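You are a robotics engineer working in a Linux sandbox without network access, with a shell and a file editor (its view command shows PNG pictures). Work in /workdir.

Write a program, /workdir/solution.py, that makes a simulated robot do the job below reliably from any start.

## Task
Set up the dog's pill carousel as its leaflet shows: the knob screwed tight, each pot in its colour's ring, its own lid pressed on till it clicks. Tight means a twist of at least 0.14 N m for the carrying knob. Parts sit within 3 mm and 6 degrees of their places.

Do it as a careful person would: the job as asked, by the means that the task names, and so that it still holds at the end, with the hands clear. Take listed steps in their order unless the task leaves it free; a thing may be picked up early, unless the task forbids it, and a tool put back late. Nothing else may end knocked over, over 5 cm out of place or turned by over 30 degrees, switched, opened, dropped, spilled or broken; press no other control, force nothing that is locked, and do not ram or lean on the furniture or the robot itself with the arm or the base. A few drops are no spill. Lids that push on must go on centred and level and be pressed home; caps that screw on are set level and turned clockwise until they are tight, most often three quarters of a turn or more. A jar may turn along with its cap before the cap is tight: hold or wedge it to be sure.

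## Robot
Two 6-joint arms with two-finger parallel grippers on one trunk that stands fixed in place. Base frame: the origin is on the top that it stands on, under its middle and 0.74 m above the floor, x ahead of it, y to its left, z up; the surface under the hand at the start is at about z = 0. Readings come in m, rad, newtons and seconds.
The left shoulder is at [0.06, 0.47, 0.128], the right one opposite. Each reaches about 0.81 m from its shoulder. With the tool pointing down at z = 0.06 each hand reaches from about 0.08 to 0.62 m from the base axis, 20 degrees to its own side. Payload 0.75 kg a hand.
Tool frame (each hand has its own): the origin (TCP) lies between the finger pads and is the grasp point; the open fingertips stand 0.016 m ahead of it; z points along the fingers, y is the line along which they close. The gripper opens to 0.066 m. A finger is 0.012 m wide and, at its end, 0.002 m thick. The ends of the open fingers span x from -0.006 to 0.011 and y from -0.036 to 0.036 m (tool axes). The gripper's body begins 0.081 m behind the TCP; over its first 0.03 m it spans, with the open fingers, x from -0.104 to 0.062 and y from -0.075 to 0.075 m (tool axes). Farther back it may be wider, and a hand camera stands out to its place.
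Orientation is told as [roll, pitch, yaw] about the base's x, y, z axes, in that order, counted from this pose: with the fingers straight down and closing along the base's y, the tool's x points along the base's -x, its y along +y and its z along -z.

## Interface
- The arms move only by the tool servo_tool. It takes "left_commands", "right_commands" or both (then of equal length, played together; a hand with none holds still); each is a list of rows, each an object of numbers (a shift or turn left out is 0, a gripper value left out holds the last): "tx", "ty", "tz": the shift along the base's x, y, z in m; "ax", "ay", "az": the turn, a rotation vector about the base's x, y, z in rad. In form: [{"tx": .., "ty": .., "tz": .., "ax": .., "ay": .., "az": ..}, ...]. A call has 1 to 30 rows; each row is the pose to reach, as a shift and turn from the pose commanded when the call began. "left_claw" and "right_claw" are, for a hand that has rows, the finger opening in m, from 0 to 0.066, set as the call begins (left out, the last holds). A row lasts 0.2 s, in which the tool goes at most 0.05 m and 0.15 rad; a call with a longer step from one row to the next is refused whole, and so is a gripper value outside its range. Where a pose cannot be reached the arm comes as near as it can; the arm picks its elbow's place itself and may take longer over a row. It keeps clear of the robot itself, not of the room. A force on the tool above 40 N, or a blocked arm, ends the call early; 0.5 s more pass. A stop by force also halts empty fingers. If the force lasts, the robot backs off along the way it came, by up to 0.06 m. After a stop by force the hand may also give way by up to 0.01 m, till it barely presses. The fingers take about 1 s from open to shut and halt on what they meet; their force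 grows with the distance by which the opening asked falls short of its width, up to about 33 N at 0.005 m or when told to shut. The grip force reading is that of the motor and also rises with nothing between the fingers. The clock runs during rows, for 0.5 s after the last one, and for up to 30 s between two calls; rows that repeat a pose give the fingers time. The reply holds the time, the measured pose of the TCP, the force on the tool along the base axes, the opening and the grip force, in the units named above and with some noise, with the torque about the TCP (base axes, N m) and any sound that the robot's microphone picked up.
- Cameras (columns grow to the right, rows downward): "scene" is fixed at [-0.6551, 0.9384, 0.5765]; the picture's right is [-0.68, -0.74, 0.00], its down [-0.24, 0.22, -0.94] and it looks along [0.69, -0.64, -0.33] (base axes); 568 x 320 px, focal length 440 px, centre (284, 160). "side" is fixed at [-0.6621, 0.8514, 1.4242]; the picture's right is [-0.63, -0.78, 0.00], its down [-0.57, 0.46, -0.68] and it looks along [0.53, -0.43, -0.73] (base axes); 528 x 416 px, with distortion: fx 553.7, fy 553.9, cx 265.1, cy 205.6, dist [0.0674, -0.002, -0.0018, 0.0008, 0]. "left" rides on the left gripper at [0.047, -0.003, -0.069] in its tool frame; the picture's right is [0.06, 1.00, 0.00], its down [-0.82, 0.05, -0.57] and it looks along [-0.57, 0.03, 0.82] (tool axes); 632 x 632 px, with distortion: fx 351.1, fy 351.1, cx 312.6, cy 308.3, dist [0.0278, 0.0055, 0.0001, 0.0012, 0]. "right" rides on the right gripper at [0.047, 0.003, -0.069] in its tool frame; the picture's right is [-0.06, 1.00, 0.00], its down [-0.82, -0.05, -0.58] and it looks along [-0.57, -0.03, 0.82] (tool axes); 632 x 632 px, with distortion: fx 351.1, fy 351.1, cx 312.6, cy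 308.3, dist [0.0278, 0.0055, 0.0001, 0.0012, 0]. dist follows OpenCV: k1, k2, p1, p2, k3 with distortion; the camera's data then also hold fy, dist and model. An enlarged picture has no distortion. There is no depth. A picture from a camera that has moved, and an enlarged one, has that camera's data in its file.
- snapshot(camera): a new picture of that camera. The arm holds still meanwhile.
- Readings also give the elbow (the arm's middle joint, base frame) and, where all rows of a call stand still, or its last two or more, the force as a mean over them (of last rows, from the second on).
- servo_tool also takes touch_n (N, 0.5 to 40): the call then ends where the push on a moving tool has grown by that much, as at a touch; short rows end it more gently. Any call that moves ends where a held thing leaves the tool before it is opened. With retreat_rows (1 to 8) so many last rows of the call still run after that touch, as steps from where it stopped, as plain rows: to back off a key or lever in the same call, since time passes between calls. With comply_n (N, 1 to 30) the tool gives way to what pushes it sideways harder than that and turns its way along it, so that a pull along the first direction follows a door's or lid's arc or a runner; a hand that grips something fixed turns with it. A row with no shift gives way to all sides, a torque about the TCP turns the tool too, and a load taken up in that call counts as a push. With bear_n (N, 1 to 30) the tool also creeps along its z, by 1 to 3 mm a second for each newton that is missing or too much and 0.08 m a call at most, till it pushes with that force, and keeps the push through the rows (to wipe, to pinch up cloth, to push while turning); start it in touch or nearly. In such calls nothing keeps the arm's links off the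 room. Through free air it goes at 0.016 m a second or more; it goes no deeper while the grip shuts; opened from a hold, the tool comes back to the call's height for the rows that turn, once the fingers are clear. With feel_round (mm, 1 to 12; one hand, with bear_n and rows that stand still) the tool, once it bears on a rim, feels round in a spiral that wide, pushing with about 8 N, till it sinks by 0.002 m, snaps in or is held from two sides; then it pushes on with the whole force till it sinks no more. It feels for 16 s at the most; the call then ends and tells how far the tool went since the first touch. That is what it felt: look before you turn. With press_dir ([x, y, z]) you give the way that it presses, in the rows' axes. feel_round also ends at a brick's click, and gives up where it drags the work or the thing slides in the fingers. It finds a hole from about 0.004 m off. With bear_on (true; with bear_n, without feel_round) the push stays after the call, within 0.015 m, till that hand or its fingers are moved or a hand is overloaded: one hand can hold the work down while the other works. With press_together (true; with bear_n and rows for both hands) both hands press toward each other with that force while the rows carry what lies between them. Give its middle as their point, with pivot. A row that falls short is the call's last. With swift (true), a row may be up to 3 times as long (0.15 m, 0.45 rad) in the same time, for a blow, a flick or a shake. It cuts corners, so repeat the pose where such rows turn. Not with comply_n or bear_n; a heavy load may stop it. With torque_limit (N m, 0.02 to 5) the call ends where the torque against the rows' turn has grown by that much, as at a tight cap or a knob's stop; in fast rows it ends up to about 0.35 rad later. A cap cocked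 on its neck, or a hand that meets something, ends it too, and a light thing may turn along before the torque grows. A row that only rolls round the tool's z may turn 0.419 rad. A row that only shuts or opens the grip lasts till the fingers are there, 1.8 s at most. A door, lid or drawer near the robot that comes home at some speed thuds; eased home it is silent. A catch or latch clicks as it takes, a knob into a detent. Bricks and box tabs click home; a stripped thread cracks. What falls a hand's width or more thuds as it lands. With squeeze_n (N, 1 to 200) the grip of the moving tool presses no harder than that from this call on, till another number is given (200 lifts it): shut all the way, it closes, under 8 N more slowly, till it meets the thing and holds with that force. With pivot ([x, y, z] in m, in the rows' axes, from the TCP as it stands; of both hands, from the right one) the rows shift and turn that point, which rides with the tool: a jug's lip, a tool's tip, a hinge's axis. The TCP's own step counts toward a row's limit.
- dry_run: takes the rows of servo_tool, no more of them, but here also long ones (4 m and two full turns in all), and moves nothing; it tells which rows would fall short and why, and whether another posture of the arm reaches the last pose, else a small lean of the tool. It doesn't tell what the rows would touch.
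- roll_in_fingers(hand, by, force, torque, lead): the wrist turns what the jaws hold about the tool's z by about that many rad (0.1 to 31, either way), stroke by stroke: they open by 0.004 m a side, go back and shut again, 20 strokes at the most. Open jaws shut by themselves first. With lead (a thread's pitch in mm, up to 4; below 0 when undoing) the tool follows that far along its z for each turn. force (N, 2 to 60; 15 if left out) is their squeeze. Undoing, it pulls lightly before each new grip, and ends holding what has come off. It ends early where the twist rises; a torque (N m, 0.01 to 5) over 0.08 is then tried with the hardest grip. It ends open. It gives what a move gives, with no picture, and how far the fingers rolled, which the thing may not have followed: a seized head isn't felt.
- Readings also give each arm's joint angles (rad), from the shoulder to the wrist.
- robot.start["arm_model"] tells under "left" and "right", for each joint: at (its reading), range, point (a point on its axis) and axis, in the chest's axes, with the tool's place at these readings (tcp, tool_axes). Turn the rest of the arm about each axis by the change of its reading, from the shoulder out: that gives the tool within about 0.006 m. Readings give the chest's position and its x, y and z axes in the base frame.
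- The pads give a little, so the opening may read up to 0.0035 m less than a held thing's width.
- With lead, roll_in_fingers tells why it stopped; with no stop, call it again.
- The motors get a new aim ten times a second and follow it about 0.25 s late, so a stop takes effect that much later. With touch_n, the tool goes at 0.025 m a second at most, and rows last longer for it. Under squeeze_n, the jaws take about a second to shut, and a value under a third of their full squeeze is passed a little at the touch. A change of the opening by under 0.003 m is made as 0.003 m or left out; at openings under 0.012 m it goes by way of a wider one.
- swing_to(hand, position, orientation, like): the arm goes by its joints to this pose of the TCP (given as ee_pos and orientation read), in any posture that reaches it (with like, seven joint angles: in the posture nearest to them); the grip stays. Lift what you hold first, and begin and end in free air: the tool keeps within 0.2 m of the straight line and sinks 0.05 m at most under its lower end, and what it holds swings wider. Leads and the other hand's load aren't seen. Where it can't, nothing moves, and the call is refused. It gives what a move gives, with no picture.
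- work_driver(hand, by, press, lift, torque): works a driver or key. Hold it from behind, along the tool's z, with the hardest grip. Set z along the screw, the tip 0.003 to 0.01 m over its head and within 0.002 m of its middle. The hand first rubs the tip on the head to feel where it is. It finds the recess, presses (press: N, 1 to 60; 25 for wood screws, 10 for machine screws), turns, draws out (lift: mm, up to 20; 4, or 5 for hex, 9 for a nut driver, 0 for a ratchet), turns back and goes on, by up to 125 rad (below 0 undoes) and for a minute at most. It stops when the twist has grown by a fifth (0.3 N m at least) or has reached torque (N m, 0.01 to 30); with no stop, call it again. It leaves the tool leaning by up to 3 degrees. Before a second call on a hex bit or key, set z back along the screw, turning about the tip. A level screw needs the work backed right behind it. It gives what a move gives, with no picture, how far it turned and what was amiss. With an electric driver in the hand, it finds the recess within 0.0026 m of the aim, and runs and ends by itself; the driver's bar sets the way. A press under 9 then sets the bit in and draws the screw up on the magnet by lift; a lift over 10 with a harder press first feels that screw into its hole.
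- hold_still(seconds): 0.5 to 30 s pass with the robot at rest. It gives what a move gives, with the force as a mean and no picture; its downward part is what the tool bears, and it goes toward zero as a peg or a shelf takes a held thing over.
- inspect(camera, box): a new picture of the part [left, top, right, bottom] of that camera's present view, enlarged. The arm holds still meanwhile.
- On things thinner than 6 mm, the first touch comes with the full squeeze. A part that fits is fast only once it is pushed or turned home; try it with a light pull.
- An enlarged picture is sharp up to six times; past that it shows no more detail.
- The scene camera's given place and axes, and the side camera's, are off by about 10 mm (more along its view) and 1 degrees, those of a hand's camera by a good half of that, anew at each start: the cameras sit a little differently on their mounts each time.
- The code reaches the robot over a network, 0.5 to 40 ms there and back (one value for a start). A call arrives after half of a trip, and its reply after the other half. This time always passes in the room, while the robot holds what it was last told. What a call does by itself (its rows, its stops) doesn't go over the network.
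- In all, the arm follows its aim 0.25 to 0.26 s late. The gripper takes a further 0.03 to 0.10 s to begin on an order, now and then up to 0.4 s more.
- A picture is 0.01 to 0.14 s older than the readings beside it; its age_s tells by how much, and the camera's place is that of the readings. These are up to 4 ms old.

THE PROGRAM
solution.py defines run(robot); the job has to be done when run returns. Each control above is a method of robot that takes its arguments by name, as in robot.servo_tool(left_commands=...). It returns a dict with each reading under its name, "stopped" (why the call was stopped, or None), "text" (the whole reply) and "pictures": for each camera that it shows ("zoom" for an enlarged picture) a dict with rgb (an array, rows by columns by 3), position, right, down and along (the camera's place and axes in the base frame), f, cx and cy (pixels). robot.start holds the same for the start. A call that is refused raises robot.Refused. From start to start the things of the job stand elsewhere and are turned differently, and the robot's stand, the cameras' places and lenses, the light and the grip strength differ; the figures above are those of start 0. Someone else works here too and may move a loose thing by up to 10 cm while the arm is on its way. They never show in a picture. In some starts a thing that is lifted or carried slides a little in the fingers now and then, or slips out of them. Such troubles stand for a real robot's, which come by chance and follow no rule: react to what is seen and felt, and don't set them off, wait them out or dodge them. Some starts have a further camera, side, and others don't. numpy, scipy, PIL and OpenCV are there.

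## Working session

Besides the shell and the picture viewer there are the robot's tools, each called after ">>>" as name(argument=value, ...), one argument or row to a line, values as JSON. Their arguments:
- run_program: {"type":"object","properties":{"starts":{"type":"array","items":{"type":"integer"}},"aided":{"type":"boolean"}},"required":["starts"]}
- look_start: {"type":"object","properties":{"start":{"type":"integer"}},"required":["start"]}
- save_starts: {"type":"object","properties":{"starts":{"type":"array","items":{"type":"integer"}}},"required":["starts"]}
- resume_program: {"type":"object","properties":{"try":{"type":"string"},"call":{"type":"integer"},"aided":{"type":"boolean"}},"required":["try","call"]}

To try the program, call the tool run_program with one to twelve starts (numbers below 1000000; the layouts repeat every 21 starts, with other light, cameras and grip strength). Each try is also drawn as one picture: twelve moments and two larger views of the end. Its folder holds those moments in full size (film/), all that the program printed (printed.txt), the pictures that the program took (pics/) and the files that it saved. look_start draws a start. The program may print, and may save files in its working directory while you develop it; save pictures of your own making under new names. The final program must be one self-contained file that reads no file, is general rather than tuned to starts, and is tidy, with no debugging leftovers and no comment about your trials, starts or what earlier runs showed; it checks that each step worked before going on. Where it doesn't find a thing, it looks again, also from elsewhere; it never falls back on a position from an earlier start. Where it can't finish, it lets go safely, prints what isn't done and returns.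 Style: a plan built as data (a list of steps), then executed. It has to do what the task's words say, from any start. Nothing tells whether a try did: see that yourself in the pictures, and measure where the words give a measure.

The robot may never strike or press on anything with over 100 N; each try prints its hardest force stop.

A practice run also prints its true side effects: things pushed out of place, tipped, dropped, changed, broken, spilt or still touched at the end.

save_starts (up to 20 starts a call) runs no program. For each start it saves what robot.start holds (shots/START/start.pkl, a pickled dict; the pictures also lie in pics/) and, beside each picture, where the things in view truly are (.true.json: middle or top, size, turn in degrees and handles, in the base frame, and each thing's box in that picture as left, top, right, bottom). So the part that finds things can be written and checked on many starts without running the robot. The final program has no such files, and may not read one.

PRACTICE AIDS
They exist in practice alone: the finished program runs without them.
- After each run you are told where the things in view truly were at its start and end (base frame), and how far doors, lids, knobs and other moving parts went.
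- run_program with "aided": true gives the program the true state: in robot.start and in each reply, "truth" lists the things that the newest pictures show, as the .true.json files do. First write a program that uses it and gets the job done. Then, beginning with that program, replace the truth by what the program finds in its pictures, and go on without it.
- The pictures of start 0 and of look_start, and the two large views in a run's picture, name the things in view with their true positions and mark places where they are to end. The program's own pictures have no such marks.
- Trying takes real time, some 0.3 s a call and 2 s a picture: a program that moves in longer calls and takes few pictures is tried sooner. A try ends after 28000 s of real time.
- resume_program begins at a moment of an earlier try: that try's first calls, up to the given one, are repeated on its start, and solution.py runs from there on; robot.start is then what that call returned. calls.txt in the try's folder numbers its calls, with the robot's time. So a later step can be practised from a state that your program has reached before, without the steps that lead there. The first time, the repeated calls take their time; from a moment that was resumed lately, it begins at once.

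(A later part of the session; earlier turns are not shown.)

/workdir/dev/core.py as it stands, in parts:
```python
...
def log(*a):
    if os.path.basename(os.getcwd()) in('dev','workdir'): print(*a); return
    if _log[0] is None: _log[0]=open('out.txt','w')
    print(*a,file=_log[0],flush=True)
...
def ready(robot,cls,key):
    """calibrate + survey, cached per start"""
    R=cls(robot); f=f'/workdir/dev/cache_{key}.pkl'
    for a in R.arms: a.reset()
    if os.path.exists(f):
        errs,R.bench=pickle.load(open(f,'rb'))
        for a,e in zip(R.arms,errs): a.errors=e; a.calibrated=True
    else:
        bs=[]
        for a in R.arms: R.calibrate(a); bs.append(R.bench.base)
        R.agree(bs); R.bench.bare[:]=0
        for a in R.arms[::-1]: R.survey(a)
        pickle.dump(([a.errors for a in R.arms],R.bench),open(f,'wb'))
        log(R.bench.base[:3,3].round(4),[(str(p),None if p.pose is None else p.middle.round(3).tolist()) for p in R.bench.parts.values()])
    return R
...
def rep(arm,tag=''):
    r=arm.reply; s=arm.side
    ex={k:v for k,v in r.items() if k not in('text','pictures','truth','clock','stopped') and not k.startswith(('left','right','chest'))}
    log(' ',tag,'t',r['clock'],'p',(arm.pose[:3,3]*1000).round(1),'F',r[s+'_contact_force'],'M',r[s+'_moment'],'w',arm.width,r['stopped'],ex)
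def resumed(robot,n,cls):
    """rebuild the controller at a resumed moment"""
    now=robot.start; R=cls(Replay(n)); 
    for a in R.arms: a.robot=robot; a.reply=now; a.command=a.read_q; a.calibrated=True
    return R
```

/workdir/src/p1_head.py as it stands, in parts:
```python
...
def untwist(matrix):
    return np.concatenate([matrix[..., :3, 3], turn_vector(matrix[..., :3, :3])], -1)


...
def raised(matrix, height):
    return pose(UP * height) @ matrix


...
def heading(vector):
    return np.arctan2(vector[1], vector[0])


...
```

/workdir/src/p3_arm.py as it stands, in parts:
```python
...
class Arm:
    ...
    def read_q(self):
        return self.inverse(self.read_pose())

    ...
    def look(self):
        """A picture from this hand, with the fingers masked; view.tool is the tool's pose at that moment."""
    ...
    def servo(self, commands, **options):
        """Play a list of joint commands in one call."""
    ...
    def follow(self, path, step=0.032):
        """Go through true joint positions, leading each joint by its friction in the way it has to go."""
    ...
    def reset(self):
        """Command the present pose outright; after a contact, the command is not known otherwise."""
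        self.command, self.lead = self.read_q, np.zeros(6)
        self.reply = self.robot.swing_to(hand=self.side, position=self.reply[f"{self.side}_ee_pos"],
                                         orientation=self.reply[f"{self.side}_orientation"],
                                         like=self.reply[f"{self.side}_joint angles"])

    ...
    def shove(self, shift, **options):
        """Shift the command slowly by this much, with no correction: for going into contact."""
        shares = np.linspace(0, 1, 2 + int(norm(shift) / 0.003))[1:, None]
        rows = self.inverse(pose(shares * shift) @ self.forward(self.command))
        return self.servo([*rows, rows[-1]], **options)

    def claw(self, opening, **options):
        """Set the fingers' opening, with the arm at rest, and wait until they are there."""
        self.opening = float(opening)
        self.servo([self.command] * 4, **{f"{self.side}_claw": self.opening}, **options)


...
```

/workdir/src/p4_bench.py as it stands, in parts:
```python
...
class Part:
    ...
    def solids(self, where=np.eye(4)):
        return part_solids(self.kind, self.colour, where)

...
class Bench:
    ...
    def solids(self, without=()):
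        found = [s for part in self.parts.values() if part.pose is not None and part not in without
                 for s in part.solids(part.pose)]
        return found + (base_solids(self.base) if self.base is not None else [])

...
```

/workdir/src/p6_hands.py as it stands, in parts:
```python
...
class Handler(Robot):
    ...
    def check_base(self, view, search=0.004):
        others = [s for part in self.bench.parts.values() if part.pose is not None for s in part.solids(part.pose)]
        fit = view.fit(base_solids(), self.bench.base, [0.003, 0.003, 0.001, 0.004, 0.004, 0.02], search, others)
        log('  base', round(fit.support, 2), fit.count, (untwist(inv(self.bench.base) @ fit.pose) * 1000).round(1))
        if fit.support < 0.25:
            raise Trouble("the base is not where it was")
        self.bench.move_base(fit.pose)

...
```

```bash
cd /workdir; ls runs; ls runs/015_start0; cat runs/015_start0/out.txt | cut -c1-250; cat runs/015_start0/calls.txt | tail -70 | cut -c1-200; cat shots/0/pics/000_side.true.json | head -c 3000
```

```text
003_start0
004_start0
005_start12
005_start5
005_start7
005_start8
006_start7
007_start7
008_start0
008_start18
009_start3
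010_start3
011_start0
012_start0
013_start0
014_start0
015_start0
calls.txt
film
film.png
out.txt
pics
printed.txt
solution.py
  reset t 60.2 p [ 250.6 -149.7  103.3] F [-0.7, -0.4, 7.7] M [0.13, 0.06, 0.04] w 0.0297 None {}
  base 0.75 772 [ 0.2  0.1  0.2 -0.3  0.1  0.2]
  knob 0.46 [-0.6  0.3  7.1  2.1  1.7 -0. ] base yaw -1.617 q5 0.04
  roll 0.5 lag 0.009 t 61.5 p [ 250.8 -149.9  103.3] F [0.3, -2.5, 7.6] M [0.31, 0.07, 0.07] w 0.0297 None {}
  roll 1.5 lag 0.007 t 63.2 p [ 251.1 -150.9  102.8] F [0.5, -0.4, 9.2] M [0.13, 0.01, 0.05] w 0.0297 None {}
  roll 2.5 lag 0.010 t 64.9 p [ 250.4 -151.2  102.4] F [-1.6, -2.7, 10.4] M [0.03, -0.03, 0.09] w 0.0297 None {}
  base 0.74 768 [ 0.1  0.  -0.3 -0.9 -4.7 -1.5]
  knob 0.47 [ 0.1 -0.   6.8 -3.3 -0.4 -0. ] base yaw -1.619 q5 2.47
  roll -2.5 lag 0.002 t 71.9 p [ 249.7 -152.    98.7] F [-0.6, -0.7, -0.3] M [0.01, -0.08, -0.03] w 0.0457 None {}
  base 0.63 781 [ 0.1  0.   0.2 -3.   1.5  1.4]
  knob 0.64 [ 0.  -0.3  6.7  3.3  0.2 -0. ] base yaw -1.618 q5 -2.53
  shut t 73.8 p [ 249.3 -150.6   98.6] F [1.6, 2.4, 1.7] M [0.02, 0.06, 0.06] w 0.029 None {}
  roll -1.2 lag 0.011 t 75.7 p [ 249.6 -150.    98.4] F [1.8, 2.8, -0.6] M [0.0, 0.16, 0.09] w 0.029 None {}
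  roll 0.0 lag 0.014 t 77.4 p [ 250.3 -150.4   98.1] F [1.6, 1.0, 0.6] M [0.21, 0.25, 0.11] w 0.029 None {}
  roll 1.2 lag 0.008 t 79.1 p [ 250.7 -150.9   98. ] F [0.4, -0.1, -0.5] M [0.5, -0.13, 0.12] w 0.029 None {}
  roll 2.5 lag 0.011 t 81.0 p [ 250.2 -151.3   97.8] F [0.8, 0.4, 2.3] M [0.09, 0.12, 0.08] w 0.029 None {}
  base 0.76 770 [ 0.4 -0.1  0.2  2.9 -2.2 -4.9]
  knob 0.49 [ 0.   0.   6.   0.7  0.9 -0. ] base yaw -1.622 q5 2.47
  roll -2.5 lag -0.008 t 87.6 p [ 250.4 -152.8   97.6] F [0.5, 0.8, -0.2] M [0.01, 0.05, -0.08] w 0.046 None {}
  base 0.63 784 [-0.  -0.2 -0.1 -3.2  2.   0.1]
  knob 0.58 [ 0.1 -0.5  5.7 -0.   1.9 -0. ] base yaw -1.622 q5 -2.52
  shut t 89.5 p [ 249.7 -151.3   97.4] F [0.2, 1.8, 0.6] M [0.01, 0.0, -0.06] w 0.0295 None {}
  roll -1.2 lag 0.007 t 91.4 p [ 249.5 -150.4   97.3] F [1.4, 1.6, -0.5] M [0.23, -0.07, 0.02] w 0.0295 None {}
  roll 0.0 lag 0.012 t 93.1 p [ 250.4 -150.5   96.9] F [1.5, 0.6, -0.1] M [0.3, 0.14, 0.11] w 0.0295 None {}
  roll 1.2 lag 0.008 t 94.8 p [ 250.5 -151.3   96.8] F [1.2, -1.1, -0.1] M [0.63, -0.13, 0.1] w 0.0297 None {}
  roll 2.5 lag 0.007 t 96.7 p [ 249.8 -151.7   96.5] F [1.9, 0.1, 0.1] M [0.11, 0.19, 0.06] w 0.0297 None {}
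  base 0.72 745 [ 0.3 -0.2 -0.2  3.3 -1.3 -3.9]
  knob 0.51 [ 0.1 -0.   5.1 -0.5  0.4 -0. ] base yaw -1.626 q5 2.47
  roll -2.5 lag -0.005 t 103.3 p [ 249.5 -152.7   96.6] F [1.0, 0.5, 0.6] M [0.0, 0.03, -0.08] w 0.0457 None {}
  base 0.63 780 [-0.2 -0.3  0.3 -3.2  1.2 -0.4]
  knob 0.66 [ 0.1 -0.3  4.7  3.4  0.1 -0. ] base yaw -1.627 q5 -2.52
  shut t 105.1 p [ 248.7 -151.8   96.5] F [-0.1, 0.1, -0.6] M [0.08, 0.03, 0.01] w 0.029 None {}
  roll -1.2 lag 0.009 t 107.0 p [ 248.8 -150.8   96.4] F [2.1, 2.9, -0.4] M [-0.03, 0.23, 0.08] w 0.029 None {}
  roll 0.0 lag 0.007 t 108.8 p [ 250.6 -151.6   96.4] F [3.2, 0.9, 0.0] M [0.18, 0.39, 0.1] w 0.029 None {}
  roll 1.2 lag 0.004 t 110.5 p [ 251.5 -152.8   96.4] F [1.1, -0.7, -0.1] M [0.45, -0.02, 0.1] w 0.029 None {}
  roll 2.5 lag 0.007 t 112.4 p [ 250.4 -153.9   96.2] F [0.7, -0.2, 0.7] M [0.04, 0.29, 0.1] w 0.029 None {}
  base 0.71 741 [  1.6   1.   -0.1   3.6  -0.7 -16.9]
  knob 0.48 [0.1 0.1 3.7 2.7 3.1 0. ] base yaw -1.644 q5 2.47
  roll -2.5 lag -0.001 t 118.9 p [ 250.6 -152.8   96. ] F [0.6, -0.2, 0.1] M [-0.02, 0.02, -0.06] w 0.046 None {}
  base 0.63 784 [ 0.1 -0.2 -0.1 -3.5  1.  -0.4]
  knob 0.64 [ 0.  -0.5  3.7 -0.4  0.6  0. ] base yaw -1.644 q5 -2.52
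  shut t 120.8 p [ 250.2 -152.7   96.1] F [0.9, 0.6, 0.1] M [0.02, -0.09, -0.06] w 0.0297 None {}
  roll -1.2 lag 0.004 t 122.8 p [ 250.2 -152.7   95.8] F [1.5, -1.0, 0.1] M [0.2, -0.07, 0.09] w 0.0295 None {}
  roll 0.0 lag 0.007 t 124.5 p [ 250.  -152.8   95.8] F [2.0, 0.0, 0.0] M [0.21, 0.23, 0.12] w 0.0295 None {}
  roll 1.2 lag 0.013 t 126.2 p [ 249.8 -152.8   95.7] F [1.3, -0.3, 0.1] M [0.52, -0.03, 0.11] w 0.0297 None {}
  roll 2.5 lag 0.007 t 128.1 p [ 249.7 -153.2   95.2] F [2.0, 0.8, -0.3] M [-0.03, 0.33, 0.08] w 0.0297 None {}
  base 0.69 744 [ 0.3 -0.4 -0.2  3.1 -1.5 -5.7]
  knob 0.53 [ 0.4  0.1  2.7  0.7  1.7 -0. ] base yaw -1.65 q5 2.47
  roll -2.5 lag -0.012 t 134.7 p [ 249.9 -153.3   95.8] F [-1.1, -0.5, -1.1] M [0.02, -0.03, -0.06] w 0.0457 None {}
  base 0.6 782 [ 0.1 -0.1  0.2 -3.5  1.8 -0.5]
  knob 0.71 [ 0.1 -0.4  2.5  3.4  1.9  0. ] base yaw -1.65 q5 -2.51
  shut t 136.6 p [ 250.1 -153.2   95.6] F [-0.1, 1.1, 0.3] M [0.03, -0.13, -0.05] w 0.029 None {}
  roll -1.2 lag 0.006 t 138.4 p [ 250.  -153.3   95.4] F [0.7, 0.0, -0.4] M [0.1, 0.07, 0.09] w 0.029 None {}
  roll 0.0 lag 0.005 t 140.2 p [ 249.7 -153.4   95.4] F [0.7, -1.3, 0.7] M [0.22, 0.32, 0.08] w 0.029 None {}
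  roll 1.2 lag 0.012 t 141.9 p [ 249.7 -153.1   95.4] F [1.0, -0.8, -0.1] M [0.29, 0.07, 0.07] w 0.029 None {}
  roll 2.5 lag 0.013 t 143.8 p [ 249.8 -153.1   95.2] F [2.1, 1.4, -0.3] M [-0.04, 0.42, 0.09] w 0.029 None {}
  base 0.71 746 [-0.1  0.2 -0.1  3.6 -1.1  0.3]
  knob 0.53 [-0.3 -0.   2.1  2.6  4.2  0. ] base yaw -1.65 q5 2.46
  roll -2.5 lag -0.007 t 150.3 p [ 249.6 -153.4   95.5] F [-0.1, -2.0, -0.9] M [0.04, 0.0, -0.03] w 0.046 None {}
  base 0.63 784 [ 0.3 -0.2 -0.1 -3.5  0.9 -0.2]
  knob 0.6 [-0.  -0.4  1.8 -0.4  0.  -0. ] base yaw -1.65 q5 -2.52
  shut t 152.2 p [ 249.8 -153.2   95.5] F [0.0, -0.6, 0.5] M [-0.04, 0.0, -0.08] w 0.0297 None {}
  roll -1.2 lag 0.004 t 154.1 p [ 249.8 -153.1   95.3] F [1.5, 0.4, 1.1] M [0.04, 0.17, 0.07] w 0.0297 None {}
  roll 0.0 lag 0.006 t 155.8 p [ 249.9 -153.1   95.4] F [2.3, 0.1, 1.6] M [0.2, 0.38, 0.07] w 0.0297 None {}
  roll 1.2 lag 0.003 t 157.5 p [ 250.  -153.2   95.4] F [0.8, -0.4, -0.1] M [0.35, 0.08, 0.06] w 0.0297 None {}
  roll 2.5 lag 0.007 t 159.4 p [ 249.8 -153.3   95.2] F [0.7, -0.4, -0.9] M [0.01, 0.35, 0.08] w 0.0297 None {}
  base 0.7 745 [-0.1  0.1 -0.   3.7 -1.3  0.3]
  knob 0.53 [ 0.1  0.1  0.7 -0.4  4.2 -0. ] base yaw -1.65 q5 2.47
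  roll -2.5 lag -0.013 t 166.2 p [ 249.8 -153.3   95.5] F [0.1, -0.4, -0.6] M [0.06, -0.05, -0.05] w 0.0457 None {}
  base 0.63 782 [ 0.  -0.3  0.1 -3.6  1.1 -0.4]
  knob 0.68 [-0.2 -0.   0.6  6.9  5.3 -0. ] base yaw -1.65 q5 -2.51
  shut t 167.9 p [ 250.1 -153.1   95.5] F [0.3, -0.3, 0.1] M [0.09, -0.18, -0.03] w 0.029 None {}
42 55.2 s servo_tool
43 56.1 s servo_tool
44 57.1 s servo_tool
45 57.1 s snapshot
46 58.3 s servo_tool
47 59.4 s servo_tool
48 60.2 s swing_to
49 60.2 s snapshot
50 61.5 s servo_tool
51 63.2 s servo_tool
52 64.9 s servo_tool
53 64.9 s snapshot
54 67.0 s servo_tool
55 71.9 s servo_tool
56 71.9 s snapshot
57 73.8 s servo_tool
58 75.7 s servo_tool
59 77.4 s servo_tool
60 79.1 s servo_tool
61 81.0 s servo_tool
62 81.0 s snapshot
63 82.7 s servo_tool
64 87.6 s servo_tool
65 87.6 s snapshot
66 89.5 s servo_tool
67 91.4 s servo_tool
68 93.1 s servo_tool
69 94.8 s servo_tool
70 96.7 s servo_tool
71 96.7 s snapshot
72 98.4 s servo_tool
73 103.3 s servo_tool
74 103.3 s snapshot
75 105.1 s servo_tool
76 107.0 s servo_tool
77 108.8 s servo_tool
78 110.5 s servo_tool
79 112.4 s servo_tool
80 112.4 s snapshot
81 114.0 s servo_tool
82 118.9 s servo_tool
83 119.0 s snapshot
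84 120.8 s servo_tool
85 122.8 s servo_tool
86 124.5 s servo_tool
87 126.2 s servo_tool
88 128.1 s servo_tool
89 128.1 s snapshot
90 129.8 s servo_tool
91 134.7 s servo_tool
92 134.7 s snapshot
93 136.6 s servo_tool
94 138.4 s servo_tool
95 140.2 s servo_tool
96 141.9 s servo_tool
97 143.8 s servo_tool
98 143.8 s snapshot
99 145.4 s servo_tool
100 150.3 s servo_tool
101 150.3 s snapshot
102 152.2 s servo_tool
103 154.1 s servo_tool
104 155.8 s servo_tool
105 157.5 s servo_tool
106 159.4 s servo_tool
107 159.4 s snapshot
108 161.3 s servo_tool
109 166.2 s servo_tool
110 166.2 s snapshot
111 167.9 s servo_tool
{"time_s": 0.0, "things": [{"name": "pill carousel base", "centre": [0.252, -0.151, 0.016], "size": [0.212, 0.212, 0.032], "yaw": -93.0, "tilt": 0, "foot_top_z": [0.0, 0.032], "box": [295, 173, 356, 219]}, {"name": "day pot", "centre": [0.236, 0.285, 0.017], "size": [0.036, 0.036, 0.034], "yaw": 14.0, "tilt": 0, "foot_top_z": [0.0, 0.034], "box": [221, 252, 233, 268]}, {"name": "day pot", "centre": [0.263, 0.2, 0.017], "size": [0.036, 0.036, 0.034], "yaw": -167.0, "tilt": 0, "foot_top_z": [0.0, 0.034], "box": [238, 234, 249, 249]}, {"name": "day pot", "centre": [0.032, 0.223, 0.017], "size": [0.036, 0.036, 0.034], "yaw": 60.0, "tilt": 0, "foot_top_z": [0.0, 0.034], "box": [277, 285, 290, 300]}, {"name": "day pot", "centre": [0.407, -0.103, 0.017], "size": [0.036, 0.036, 0.034], "yaw": -164.0, "tilt": 0, "foot_top_z": [0.0, 0.034], "box": [281, 170, 292, 183]}, {"name": "day pot", "centre": [0.259, 0.044, 0.017], "size": [0.036, 0.036, 0.034], "yaw": 150.0, "tilt": 0, "foot_top_z": [0.0, 0.034], "box": [276, 213, 287, 227]}, {"name": "day pot", "centre": [0.438, -0.019, 0.017], "size": [0.036, 0.036, 0.034], "yaw": -23.0, "tilt": 0, "foot_top_z": [0.0, 0.034], "box":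 [258, 175, 268, 189]}, {"name": "day pot", "centre": [0.164, 0.183, 0.017], "size": [0.036, 0.036, 0.034], "yaw": 11.0, "tilt": 0, "foot_top_z": [0.0, 0.034], "box": [261, 251, 272, 266]}, {"name": "day lid", "centre": [0.181, -0.355, 0.006], "size": [0.042, 0.042, 0.012], "yaw": 73.0, "tilt": 0, "foot_top_z": [0.0, 0.013], "box": [374, 177, 387, 188]}, {"name": "day lid", "centre": [0.427, -0.189, 0.006], "size": [0.042, 0.042, 0.012], "yaw": 170.0, "tilt": 0, "foot_top_z": [0.0, 0.013], "box": [295, 160, 306, 171]}, {"name": "day lid", "centre": [0.06, -0.212, 0.006], "size": [0.042, 0.042, 0.012], "yaw": -166.0, "tilt": 0, "foot_top_z": [0.0, 0.013], "box": [373, 217, 384, 227]}, {"name": "day lid", "centre": [0.373, -0.481, 0.006], "size": [0.042, 0.042, 0.012], "yaw": 68.0, "tilt": 0, "foot_top_z": [0.0, 0.013], "box": [361, 136, 372, 145]}, {"name": "day lid", "centre": [0.34, -0.397, 0.006], "size": [0.042, 0.042, 0.012], "yaw": 53.0, "tilt": 0, "foot_top_z": [0.0, 0.013], "box": [352, 149, 363, 159]}, {"name": "day lid", "centre": [0.204, -0.512, 0.006], "size": [0.042, 0.042, 0.012], "yaw": -53.0, "tilt": 0, "foot_top_z": [0.0, 0.013], "box": [399, 155, 411, 165]}, {"name": "day lid", "centre": [0.251, -0.378, 0.006], "size": [0.042, 0.042, 0.012], "yaw": -178.0, "tilt": 0, "foot_top_z": [0.0, 0.013], "box": [365, 164, 377, 174]}, {"name": "carrying knob", "centre": [0.54, -0.395, 0.017], "size": [0.036, 0.036, 0.079], "yaw": -124.0, "tilt": 92, "foot_top_z": [-0.002, 0.036], "box": [310, 121, 331, 130]}]}
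```

View /workdir/start0/pics/000_side.png

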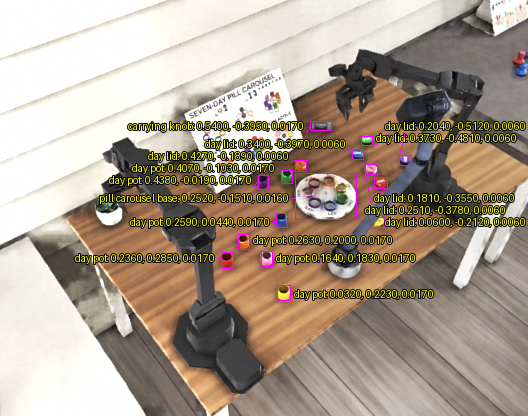

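```bash
cd /workdir; cat > solution.py <<'EOF'
import sys; sys.path.insert(0,'/workdir/dev')
from core import *
def run(robot):
    R=resumed(robot,0,Handler); arm=R.arms[1]
    R.bench,arm.errors,arm.in_hand=pickle.load(open('/workdir/dev/knob_state.pkl','rb')); B=R.bench; part=B.parts['knob','grey']
    arm.reset(); rep(arm,'reset')
    def rel(s=.004):
        v=arm.look(); R.check_base(v,s); g=B.base@part.seat
        f=v.fit(part.solids(),raised(g,z[0]),[.001,.001,.003,.01,.01,1e-4],.003,B.solids([part])); d=untwist(inv(g)@f.pose); z[0]=d[2]
        log('  knob',round(f.support,2),(d*1000).round(1),'base yaw',round(heading(B.base[:3,0]),3),'q5',arm.q[5].round(2))
    z=[.001]
    def roll(to,**kw):
        q=arm.command.copy(); n=int(abs(to-q[5])/.1)+1; rows=np.tile(q,(n+2,1)); rows[:n,5]=np.linspace(q[5],to,n+1)[1:]; rows[n:,5]=to
        arm.servo(list(rows),**kw); rep(arm,f'roll {to:.1f} lag {to-arm.read_q[5]:.3f}')
    rel(.008)
    y0=heading(B.base[:3,0])
    for to in np.arange(-2.2,2.6,.25):
        roll(to); rel(.012)
        if arm.reply['stopped'] or abs(heading(B.base[:3,0])-y0)>.3: break
EOF
```

```text
(no output)
```

>>> resume_program(
  try="015_start0",
  call=111,
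)

```text
start 0: the program ran to its end; ended at 202 s after 42 calls; force stops 0; side effects: pill handle is still touched; picture: runs/016_start0/film.png
truly, at the start (base frame, m): pill carousel base middle [0.252, -0.151, 0.016], turned -93.0 degrees; day pot middle [0.236, 0.285, 0.017], turned 14.0 degrees; day pot middle [0.263, 0.2, 0.017], turned -167.0 degrees; day pot middle [0.032, 0.223, 0.017], turned 60.0 degrees; day pot middle [0.407, -0.103, 0.017], turned -164.0 degrees; day pot middle [0.259, 0.044, 0.017], turned 150.0 degrees; day pot middle [0.438, -0.019, 0.017], turned -23.0 degrees; day pot middle [0.164, 0.183, 0.017], turned 11.0 degrees; day lid middle [0.181, -0.355, 0.006], turned 73.0 degrees; day lid middle [0.427, -0.189, 0.006], turned 170.0 degrees; day lid middle [0.06, -0.212, 0.006], turned -166.0 degrees; day lid middle [0.373, -0.481, 0.006], turned 68.0 degrees; day lid middle [0.34, -0.397, 0.006], turned 53.0 degrees; day lid middle [0.204, -0.512, 0.006], turned -53.0 degrees; day lid middle [0.251, -0.378, 0.006], turned -178.0 degrees; carrying knob middle [0.54, -0.395, 0.017], turned -124.0 degrees
truly, at the end (base frame, m): pill carousel base middle [0.252, -0.154, 0.016], turned -95.0 degrees; day pot middle [0.236, 0.285, 0.017], turned 14.0 degrees; day pot middle [0.263, 0.2, 0.017], turned -167.0 degrees; day pot middle [0.032, 0.223, 0.017], turned 60.0 degrees; day pot middle [0.407, -0.103, 0.017], turned -164.0 degrees; day pot middle [0.259, 0.044, 0.017], turned 150.0 degrees; day pot middle [0.438, -0.019, 0.017], turned -23.0 degrees; day pot middle [0.164, 0.183, 0.017], turned 11.0 degrees; day lid middle [0.181, -0.355, 0.006], turned 73.0 degrees; day lid middle [0.427, -0.189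, 0.006], turned 170.0 degrees; day lid middle [0.06, -0.212, 0.006], turned -166.0 degrees; day lid middle [0.373, -0.481, 0.006], turned 68.0 degrees; day lid middle [0.34, -0.397, 0.006], turned 53.0 degrees; day lid middle [0.204, -0.512, 0.006], turned -53.0 degrees; day lid middle [0.251, -0.378, 0.006], turned -178.0 degrees; carrying knob middle [0.252, -0.154, 0.06], turned -12.0 degrees
```

```bash
cd /workdir; cat runs/016_start0/out.txt | grep -v '^  base' | cut -c1-200; cat runs/016_start0/printed.txt; tail -3 runs/016_start0/calls.txt
```

```text
  reset t 168.6 p [ 250.1 -152.9   95.6] F [-0.7, 0.8, 6.0] M [0.02, 0.03, 0.02] w 0.029 None {}
  knob 0.63 [ 1.1 -2.2 -0.6 -5.4 -5.9 -0. ] base yaw -1.65 q5 -2.52
  roll -2.2 lag 0.005 t 170.3 p [ 250.1 -152.9   95.5] F [-0.1, -1.5, 5.4] M [0.43, 0.14, 0.08] w 0.029 None {}
  knob 0.66 [  0.5  -2.2  -0.2 -10.8  -3.2  -0. ] base yaw -1.65 q5 -2.23
  roll -2.0 lag 0.012 t 172.0 p [ 250.1 -153.    95.4] F [-0.6, -0.5, 6.2] M [0.23, 0.01, 0.11] w 0.029 None {}
  knob 0.57 [-0.3 -2.4 -0.7 -8.4 -0.6  0. ] base yaw -1.65 q5 -1.99
  roll -1.7 lag 0.010 t 173.6 p [ 250.1 -153.1   95.3] F [0.4, -1.1, 7.9] M [0.28, -0.03, 0.09] w 0.029 None {}
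  knob 0.45 [ 0.3 -0.4  0.6  0.9 -1.9  0. ] base yaw -1.65 q5 -1.73
  roll -1.5 lag 0.004 t 175.3 p [ 250.1 -153.1   95.2] F [0.7, -0.4, 8.0] M [0.15, -0.05, 0.07] w 0.029 None {}
  knob 0.56 [ 0.2  0.2  1.   5.4  1.6 -0. ] base yaw -1.65 q5 -1.48
  roll -1.2 lag 0.012 t 177.0 p [ 250.  -153.2   95.2] F [-0.3, 0.3, 5.2] M [0.15, 0.02, 0.05] w 0.029 None {}
  knob 0.55 [ 0.2  0.2  0.9  6.4 -0.   0. ] base yaw -1.65 q5 -1.23
  roll -1.0 lag 0.012 t 178.6 p [ 249.9 -153.3   95.1] F [0.0, -1.0, 6.5] M [0.07, 0.05, 0.09] w 0.029 None {}
  knob 0.59 [ 0.3  0.2  0.8  6.5 -3.1 -0. ] base yaw -1.65 q5 -0.99
  roll -0.7 lag 0.012 t 180.3 p [ 249.9 -153.4   95. ] F [0.1, 0.6, 5.5] M [0.05, 0.09, 0.05] w 0.029 None {}
  knob 0.61 [ 0.3  0.   0.8  3.8 -4.1  0. ] base yaw -1.65 q5 -0.74
  roll -0.5 lag 0.007 t 181.9 p [ 249.8 -153.4   94.9] F [1.3, 1.8, 7.2] M [0.0, 0.39, 0.04] w 0.029 None {}
  knob 0.58 [ 0.3 -0.   0.7  1.  -1.4 -0. ] base yaw -1.65 q5 -0.48
  roll -0.2 lag 0.004 t 183.6 p [ 249.8 -153.4   94.8] F [-1.5, -0.8, 4.7] M [0.14, 0.1, -0.03] w 0.029 None {}
  knob 0.56 [ 0.3 -0.1  0.7 -1.5 -1.3 -0. ] base yaw -1.65 q5 -0.23
  roll 0.0 lag 0.009 t 185.3 p [ 249.7 -153.3   94.7] F [0.7, -0.5, 5.5] M [0.2, 0.16, 0.07] w 0.029 None {}
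  knob 0.51 [ 0.3 -0.1  0.6  0.6 -2.9  0. ] base yaw -1.65 q5 0.02
  roll 0.3 lag 0.008 t 186.9 p [ 249.7 -153.2   94.6] F [1.2, 0.7, 7.7] M [0.2, 0.37, 0.08] w 0.029 None {}
  knob 0.45 [ 0.2 -0.2  0.6 -0.1 -0.8  0. ] base yaw -1.65 q5 0.27
  roll 0.5 lag 0.010 t 188.6 p [ 249.6 -153.1   94.5] F [0.5, -0.9, 4.4] M [0.25, 0.04, 0.11] w 0.029 None {}
  knob 0.48 [-0.   0.2  0.  -1.5 -2.3  0. ] base yaw -1.65 q5 0.52
  roll 0.8 lag 0.001 t 190.3 p [ 249.6 -153.    94.4] F [-0.3, -0.1, 2.6] M [0.5, 0.18, 0.05] w 0.029 None {}
  knob 0.46 [ 0.1 -0.2  0.4 -0.4 -5.7  0. ] base yaw -1.65 q5 0.78
  roll 1.0 lag 0.008 t 191.9 p [ 249.6 -152.9   94.4] F [-0.4, -0.3, 2.7] M [0.42, -0.03, 0.09] w 0.029 None {}
  knob 0.43 [ 0.1 -0.4  0.7 -0.8 -1.5 -0. ] base yaw -1.65 q5 1.02
  roll 1.3 lag 0.006 t 193.6 p [ 249.7 -152.9   94.3] F [0.2, 0.4, 4.1] M [0.37, -0.03, 0.05] w 0.029 None {}
  knob 0.5 [-0.  -0.4  0.7  0.7 -0.7  0. ] base yaw -1.65 q5 1.27
  roll 1.5 lag 0.006 t 195.3 p [ 249.7 -152.8   94.2] F [0.0, -1.3, 5.8] M [0.25, -0.08, 0.1] w 0.029 None {}
  knob 0.56 [-0.1 -0.2  0.2 -4.7 -2.   0. ] base yaw -1.65 q5 1.52
  roll 1.8 lag 0.007 t 196.9 p [ 249.7 -152.8   94.2] F [0.6, -0.5, 3.0] M [0.23, -0.06, 0.09] w 0.029 None {}
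  knob 0.51 [-0.2 -0.3  0.3 -1.3 -0.3  0. ] base yaw -1.65 q5 1.77
  roll 2.0 lag 0.008 t 198.6 p [ 249.7 -152.8   94.1] F [0.5, -0.7, 4.6] M [0.13, 0.0, 0.09] w 0.029 None {}
  knob 0.48 [-0.2 -0.2  0.4  0.7 -0.5  0. ] base yaw -1.65 q5 2.02
  roll 2.3 lag 0.008 t 200.3 p [ 249.7 -152.9   94.1] F [0.9, -0.6, 6.0] M [0.07, 0.13, 0.08] w 0.029 None {}
  knob 0.49 [-0.3 -0.1  0.2  0.1  1.5 -0. ] base yaw -1.65 q5 2.27
  roll 2.5 lag 0.009 t 201.9 p [ 249.8 -152.9   94. ] F [1.2, 1.1, 2.8] M [0.1, 0.13, 0.15] w 0.029 None {}
  knob 0.51 [-0.1 -0.1  0.3  2.  -0.3  0. ] base yaw -1.65 q5 2.52
151 200.3 s snapshot
152 201.9 s servo_tool
153 201.9 s snapshot
```

```bash
cd /workdir; python - <<'EOF'
s=open('solution.py').read()
s=s.replace("    rel(.008)\n","    rel(.008); arm.claw(.046); arm.follow(np.r_[arm.q[:5],-2.5]); rel(); arm.claw(0); rep(arm,'shut')\n")
open('solution.py','w').write(s)
EOF
```

```text
(no output)
```

>>> resume_program(
  try="016_start0",
  call=153,
)

```text
start 0: the program crashed; ended at 223 s after 13 calls; force stops 0; side effects: pill handle is still touched; picture: runs/017_start0/film.png
truly, at the start (base frame, m): pill carousel base middle [0.252, -0.151, 0.016], turned -93.0 degrees; day pot middle [0.236, 0.285, 0.017], turned 14.0 degrees; day pot middle [0.263, 0.2, 0.017], turned -167.0 degrees; day pot middle [0.032, 0.223, 0.017], turned 60.0 degrees; day pot middle [0.407, -0.103, 0.017], turned -164.0 degrees; day pot middle [0.259, 0.044, 0.017], turned 150.0 degrees; day pot middle [0.438, -0.019, 0.017], turned -23.0 degrees; day pot middle [0.164, 0.183, 0.017], turned 11.0 degrees; day lid middle [0.181, -0.355, 0.006], turned 73.0 degrees; day lid middle [0.427, -0.189, 0.006], turned 170.0 degrees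; day lid middle [0.06, -0.212, 0.006], turned -166.0 degrees; day lid middle [0.373, -0.481, 0.006], turned 68.0 degrees; day lid middle [0.34, -0.397, 0.006], turned 53.0 degrees; day lid middle [0.204, -0.512, 0.006], turned -53.0 degrees; day lid middle [0.251, -0.378, 0.006], turned -178.0 degrees; carrying knob middle [0.54, -0.395, 0.017], turned -124.0 degrees
truly, at the end (base frame, m): pill carousel base middle [0.25, -0.155, 0.016], turned -110.0 degrees; day pot middle [0.236, 0.285, 0.017], turned 14.0 degrees; day pot middle [0.263, 0.2, 0.017], turned -167.0 degrees; day pot middle [0.032, 0.223, 0.017], turned 60.0 degrees; day pot middle [0.407, -0.103, 0.017], turned -164.0 degrees; day pot middle [0.259, 0.044, 0.017], turned 150.0 degrees; day pot middle [0.438, -0.019, 0.017], turned -23.0 degrees; day pot middle [0.164, 0.183, 0.017], turned 11.0 degrees; day lid middle [0.181, -0.355, 0.006], turned 73.0 degrees; day lid middle [0.427, -0.189, 0.006], turned 170.0 degrees; day lid middle [0.06, -0.212, 0.006], turned -166.0 degrees; day lid middle [0.373, -0.481, 0.006], turned 68.0 degrees; day lid middle [0.34, -0.397, 0.006], turned 53.0 degrees; day lid middle [0.204, -0.512, 0.006], turned -53.0 degrees; day lid middle [0.251, -0.378, 0.006], turned -178.0 degrees; carrying knob middle [0.25, -0.155, 0.06], turned -49.0 degrees
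Traceback (most recent call last):
  File "solution.py", line 18, in run
    roll(to); rel(.012)
              ~~~^^^^^^
  File "solution.py", line 8, in rel
    v=arm.look(); R.check_base(v,s); g=B.base@part.seat
                  ~~~~~~~~~~~~^^^^^
  File "/workdir/src/p6_hands.py", line 106, in check_base
    raise Trouble("the base is not where it was")
core.Trouble: the base is not where it was
```

```bash
cd /workdir; cat runs/017_start0/out.txt | grep -v '^  base' | cut -c1-200; cat runs/017_start0/printed.txt; tail -3 runs/017_start0/calls.txt
```

```text
  reset t 202.7 p [ 250.  -153.    93.9] F [-0.3, 0.7, 6.2] M [0.01, 0.12, 0.07] w 0.029 None {}
  knob 0.5 [-0.2 -0.   0.2  3.8  0.6  0. ] base yaw -1.65 q5 2.52
  knob 0.64 [-0.2  0.2  0.1  4.7  3.4  0. ] base yaw -1.65 q5 -2.49
  shut t 218.4 p [ 247.6 -154.    89. ] F [-0.6, 1.9, 1.0] M [0.28, 0.18, -0.01] w 0.0293 None {}
  roll -2.2 lag 0.011 t 219.9 p [ 247.4 -153.5   88.8] F [-1.4, -0.4, -0.6] M [0.61, 0.02, 0.31] w 0.029 None {}
  knob 0.55 [-0.1  0.2 -0.1  5.7 -0.9 -0. ] base yaw -1.65 q5 -2.23
  roll -2.0 lag 0.033 t 221.6 p [ 246.3 -153.5   88.7] F [-1.4, 0.7, -0.4] M [0.29, -0.13, 0.71] w 0.029 None {}
  knob 0.46 [ 0.1 -0.5 -0.4 -0.4 -3.3  0. ] base yaw -1.718 q5 -2.01
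  roll -1.7 lag 0.032 t 223.3 p [ 246.3 -153.9   88.1] F [-0.3, -0.1, 0.5] M [0.06, 0.03, 0.77] w 0.029 None {}
Traceback (most recent call last):
  File "solution.py", line 18, in run
    roll(to); rel(.012)
              ~~~^^^^^^
  File "solution.py", line 8, in rel
    v=arm.look(); R.check_base(v,s); g=B.base@part.seat
                  ~~~~~~~~~~~~^^^^^
  File "/workdir/src/p6_hands.py", line 106, in check_base
    raise Trouble("the base is not where it was")
core.Trouble: the base is not where it was
164 221.6 s snapshot
165 223.3 s servo_tool
166 223.3 s snapshot
```

```bash
cd /workdir; cat > solution.py <<'EOF'
import sys; sys.path.insert(0,'/workdir/dev')
from core import *
def run(robot):
    R=resumed(robot,0,Handler); arm=R.arms[1]
    R.bench,arm.errors,arm.in_hand=pickle.load(open('/workdir/dev/knob_state.pkl','rb')); B=R.bench; part=B.parts['knob','grey']
    arm.reset(); rep(arm,'reset')
    def roll(to,**kw):
        q=arm.command.copy(); n=int(abs(to-q[5])/.05)+1; rows=np.tile(q,(n+2,1)); rows[:n,5]=np.linspace(q[5],to,n+1)[1:]; rows[n:,5]=to
        arm.servo(list(rows),**kw); rep(arm,f'roll {to:.2f} lag {to-arm.read_q[5]:.3f}')
    arm.shove(UP*-.008); rep(arm,'down')
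    for to in arm.command[5]+np.arange(0.04,.8,.04):
        roll(to)
        if arm.reply['stopped'] or arm.reply.get('heard'): break
EOF
```

```text
(no output)
```

>>> resume_program(
  try="017_start0",
  call=161,
)

```text
start 0: the program ran to its end; ended at 243 s after 21 calls; force stops 0; side effects: pill handle is still touched; picture: runs/018_start0/film.png
truly, at the start (base frame, m): pill carousel base middle [0.252, -0.151, 0.016], turned -93.0 degrees; day pot middle [0.236, 0.285, 0.017], turned 14.0 degrees; day pot middle [0.263, 0.2, 0.017], turned -167.0 degrees; day pot middle [0.032, 0.223, 0.017], turned 60.0 degrees; day pot middle [0.407, -0.103, 0.017], turned -164.0 degrees; day pot middle [0.259, 0.044, 0.017], turned 150.0 degrees; day pot middle [0.438, -0.019, 0.017], turned -23.0 degrees; day pot middle [0.164, 0.183, 0.017], turned 11.0 degrees; day lid middle [0.181, -0.355, 0.006], turned 73.0 degrees; day lid middle [0.427, -0.189, 0.006], turned 170.0 degrees; day lid middle [0.06, -0.212, 0.006], turned -166.0 degrees; day lid middle [0.373, -0.481, 0.006], turned 68.0 degrees; day lid middle [0.34, -0.397, 0.006], turned 53.0 degrees; day lid middle [0.204, -0.512, 0.006], turned -53.0 degrees; day lid middle [0.251, -0.378, 0.006], turned -178.0 degrees; carrying knob middle [0.54, -0.395, 0.017], turned -124.0 degrees
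truly, at the end (base frame, m): pill carousel base middle [0.252, -0.154, 0.016], turned -95.0 degrees; day pot middle [0.236, 0.285, 0.017], turned 14.0 degrees; day pot middle [0.263, 0.2, 0.017], turned -167.0 degrees; day pot middle [0.032, 0.223, 0.017], turned 60.0 degrees; day pot middle [0.407, -0.103, 0.017], turned -164.0 degrees; day pot middle [0.259, 0.044, 0.017], turned 150.0 degrees; day pot middle [0.438, -0.019, 0.017], turned -23.0 degrees; day pot middle [0.164, 0.183, 0.017], turned 11.0 degrees; day lid middle [0.181, -0.355, 0.006], turned 73.0 degrees; day lid middle [0.427, -0.189, 0.006], turned 170.0 degrees; day lid middle [0.06, -0.212, 0.006], turned -166.0 degrees; day lid middle [0.373, -0.481, 0.006], turned 68.0 degrees; day lid middle [0.34, -0.397, 0.006], turned 53.0 degrees; day lid middle [0.204, -0.512, 0.006], turned -53.0 degrees; day lid middle [0.251, -0.378, 0.006], turned -178.0 degrees; carrying knob middle [0.252, -0.154, 0.06], turned -34.0 degrees
```

```bash
cd /workdir; cat runs/018_start0/out.txt | grep -v '^  base' | cut -c1-200; cat runs/018_start0/printed.txt; tail -14 runs/017_start0/calls.txt
```

```text
  reset t 220.6 p [ 247.5 -153.5   88.8] F [-0.7, -0.1, 5.9] M [0.19, 0.02, 0.1] w 0.029 None {}
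  down t 221.9 p [ 247.6 -153.5   88.6] F [-2.2, -5.5, 20.9] M [-0.09, 0.06, -0.05] w 0.029 None {}
  roll -2.17 lag 0.019 t 223.0 p [ 247.6 -153.5   88.5] F [-3.2, -5.0, 18.6] M [-0.09, -0.03, 0.28] w 0.029 None {}
  roll -2.13 lag 0.016 t 224.2 p [ 247.6 -153.4   88.5] F [-2.1, -6.3, 19.5] M [-0.04, 0.07, 0.29] w 0.029 None {}
  roll -2.09 lag 0.021 t 225.2 p [ 247.6 -153.3   88.5] F [-2.7, -4.7, 18.6] M [-0.06, 0.05, 0.3] w 0.029 None {}
  roll -2.05 lag 0.026 t 226.3 p [ 247.6 -153.3   88.4] F [-2.2, -4.3, 20.1] M [-0.05, 0.03, 0.55] w 0.029 None {}
  roll -2.01 lag 0.032 t 227.5 p [ 247.7 -153.2   88.2] F [-1.0, -3.3, 20.6] M [-0.22, 0.04, 0.81] w 0.029 None {}
  roll -1.97 lag 0.030 t 228.6 p [ 247.9 -153.2   87.9] F [-1.6, -4.0, 18.3] M [-0.18, 0.03, 0.83] w 0.029 None {}
  roll -1.93 lag 0.035 t 229.7 p [ 248.2 -153.1   87.7] F [-0.7, -3.2, 17.7] M [-0.26, -0.02, 0.89] w 0.029 None {}
  roll -1.89 lag 0.035 t 230.8 p [ 248.3 -153.1   87.5] F [0.1, -2.6, 19.0] M [-0.26, -0.02, 0.85] w 0.0288 None {}
  roll -1.85 lag 0.034 t 231.9 p [ 248.5 -153.1   87.2] F [-0.6, -3.3, 17.0] M [-0.21, -0.01, 0.81] w 0.0285 None {}
  roll -1.81 lag 0.034 t 233.0 p [ 248.6 -153.    86.9] F [0.5, -2.9, 16.3] M [-0.21, -0.03, 0.74] w 0.0283 None {}
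  roll -1.77 lag 0.025 t 234.1 p [ 248.7 -153.    86.5] F [-0.6, -1.6, 15.1] M [-0.12, 0.03, 0.65] w 0.0278 None {}
  roll -1.73 lag 0.029 t 235.2 p [ 248.6 -153.    86.3] F [0.2, -3.6, 17.3] M [-0.19, 0.01, 0.64] w 0.0275 None {}
  roll -1.69 lag 0.039 t 236.3 p [ 248.7 -153.    86.1] F [1.6, -1.4, 16.1] M [-0.19, 0.06, 1.04] w 0.0275 None {}
  roll -1.65 lag 0.041 t 237.4 p [ 248.7 -153.    85.9] F [0.5, -3.8, 13.8] M [-0.11, 0.05, 1.13] w 0.0275 None {}
  roll -1.61 lag 0.043 t 238.5 p [ 248.7 -153.1   85.7] F [1.3, -0.7, 13.7] M [-0.12, 0.08, 1.07] w 0.0278 None {}
  roll -1.57 lag 0.041 t 239.6 p [ 248.7 -153.    85.4] F [1.2, -1.0, 14.5] M [-0.15, 0.03, 1.06] w 0.028 None {}
  roll -1.53 lag 0.037 t 240.7 p [ 248.8 -152.9   85. ] F [0.7, -2.1, 13.4] M [-0.17, 0.07, 1.01] w 0.028 None {}
  roll -1.49 lag 0.039 t 241.8 p [ 248.8 -152.9   84.8] F [0.9, -2.6, 12.7] M [-0.11, -0.01, 0.99] w 0.028 None {}
  roll -1.45 lag 0.038 t 242.9 p [ 248.8 -152.8   84.6] F [1.6, -0.8, 13.3] M [-0.11, -0.01, 0.95] w 0.028 None {}
153 201.9 s snapshot
154 202.7 s swing_to
155 202.7 s snapshot
156 204.8 s servo_tool
157 211.3 s servo_tool
158 216.6 s servo_tool
159 216.6 s snapshot
160 218.4 s servo_tool
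161 219.9 s servo_tool
162 219.9 s snapshot
163 221.6 s servo_tool
164 221.6 s snapshot
165 223.3 s servo_tool
166 223.3 s snapshot
```

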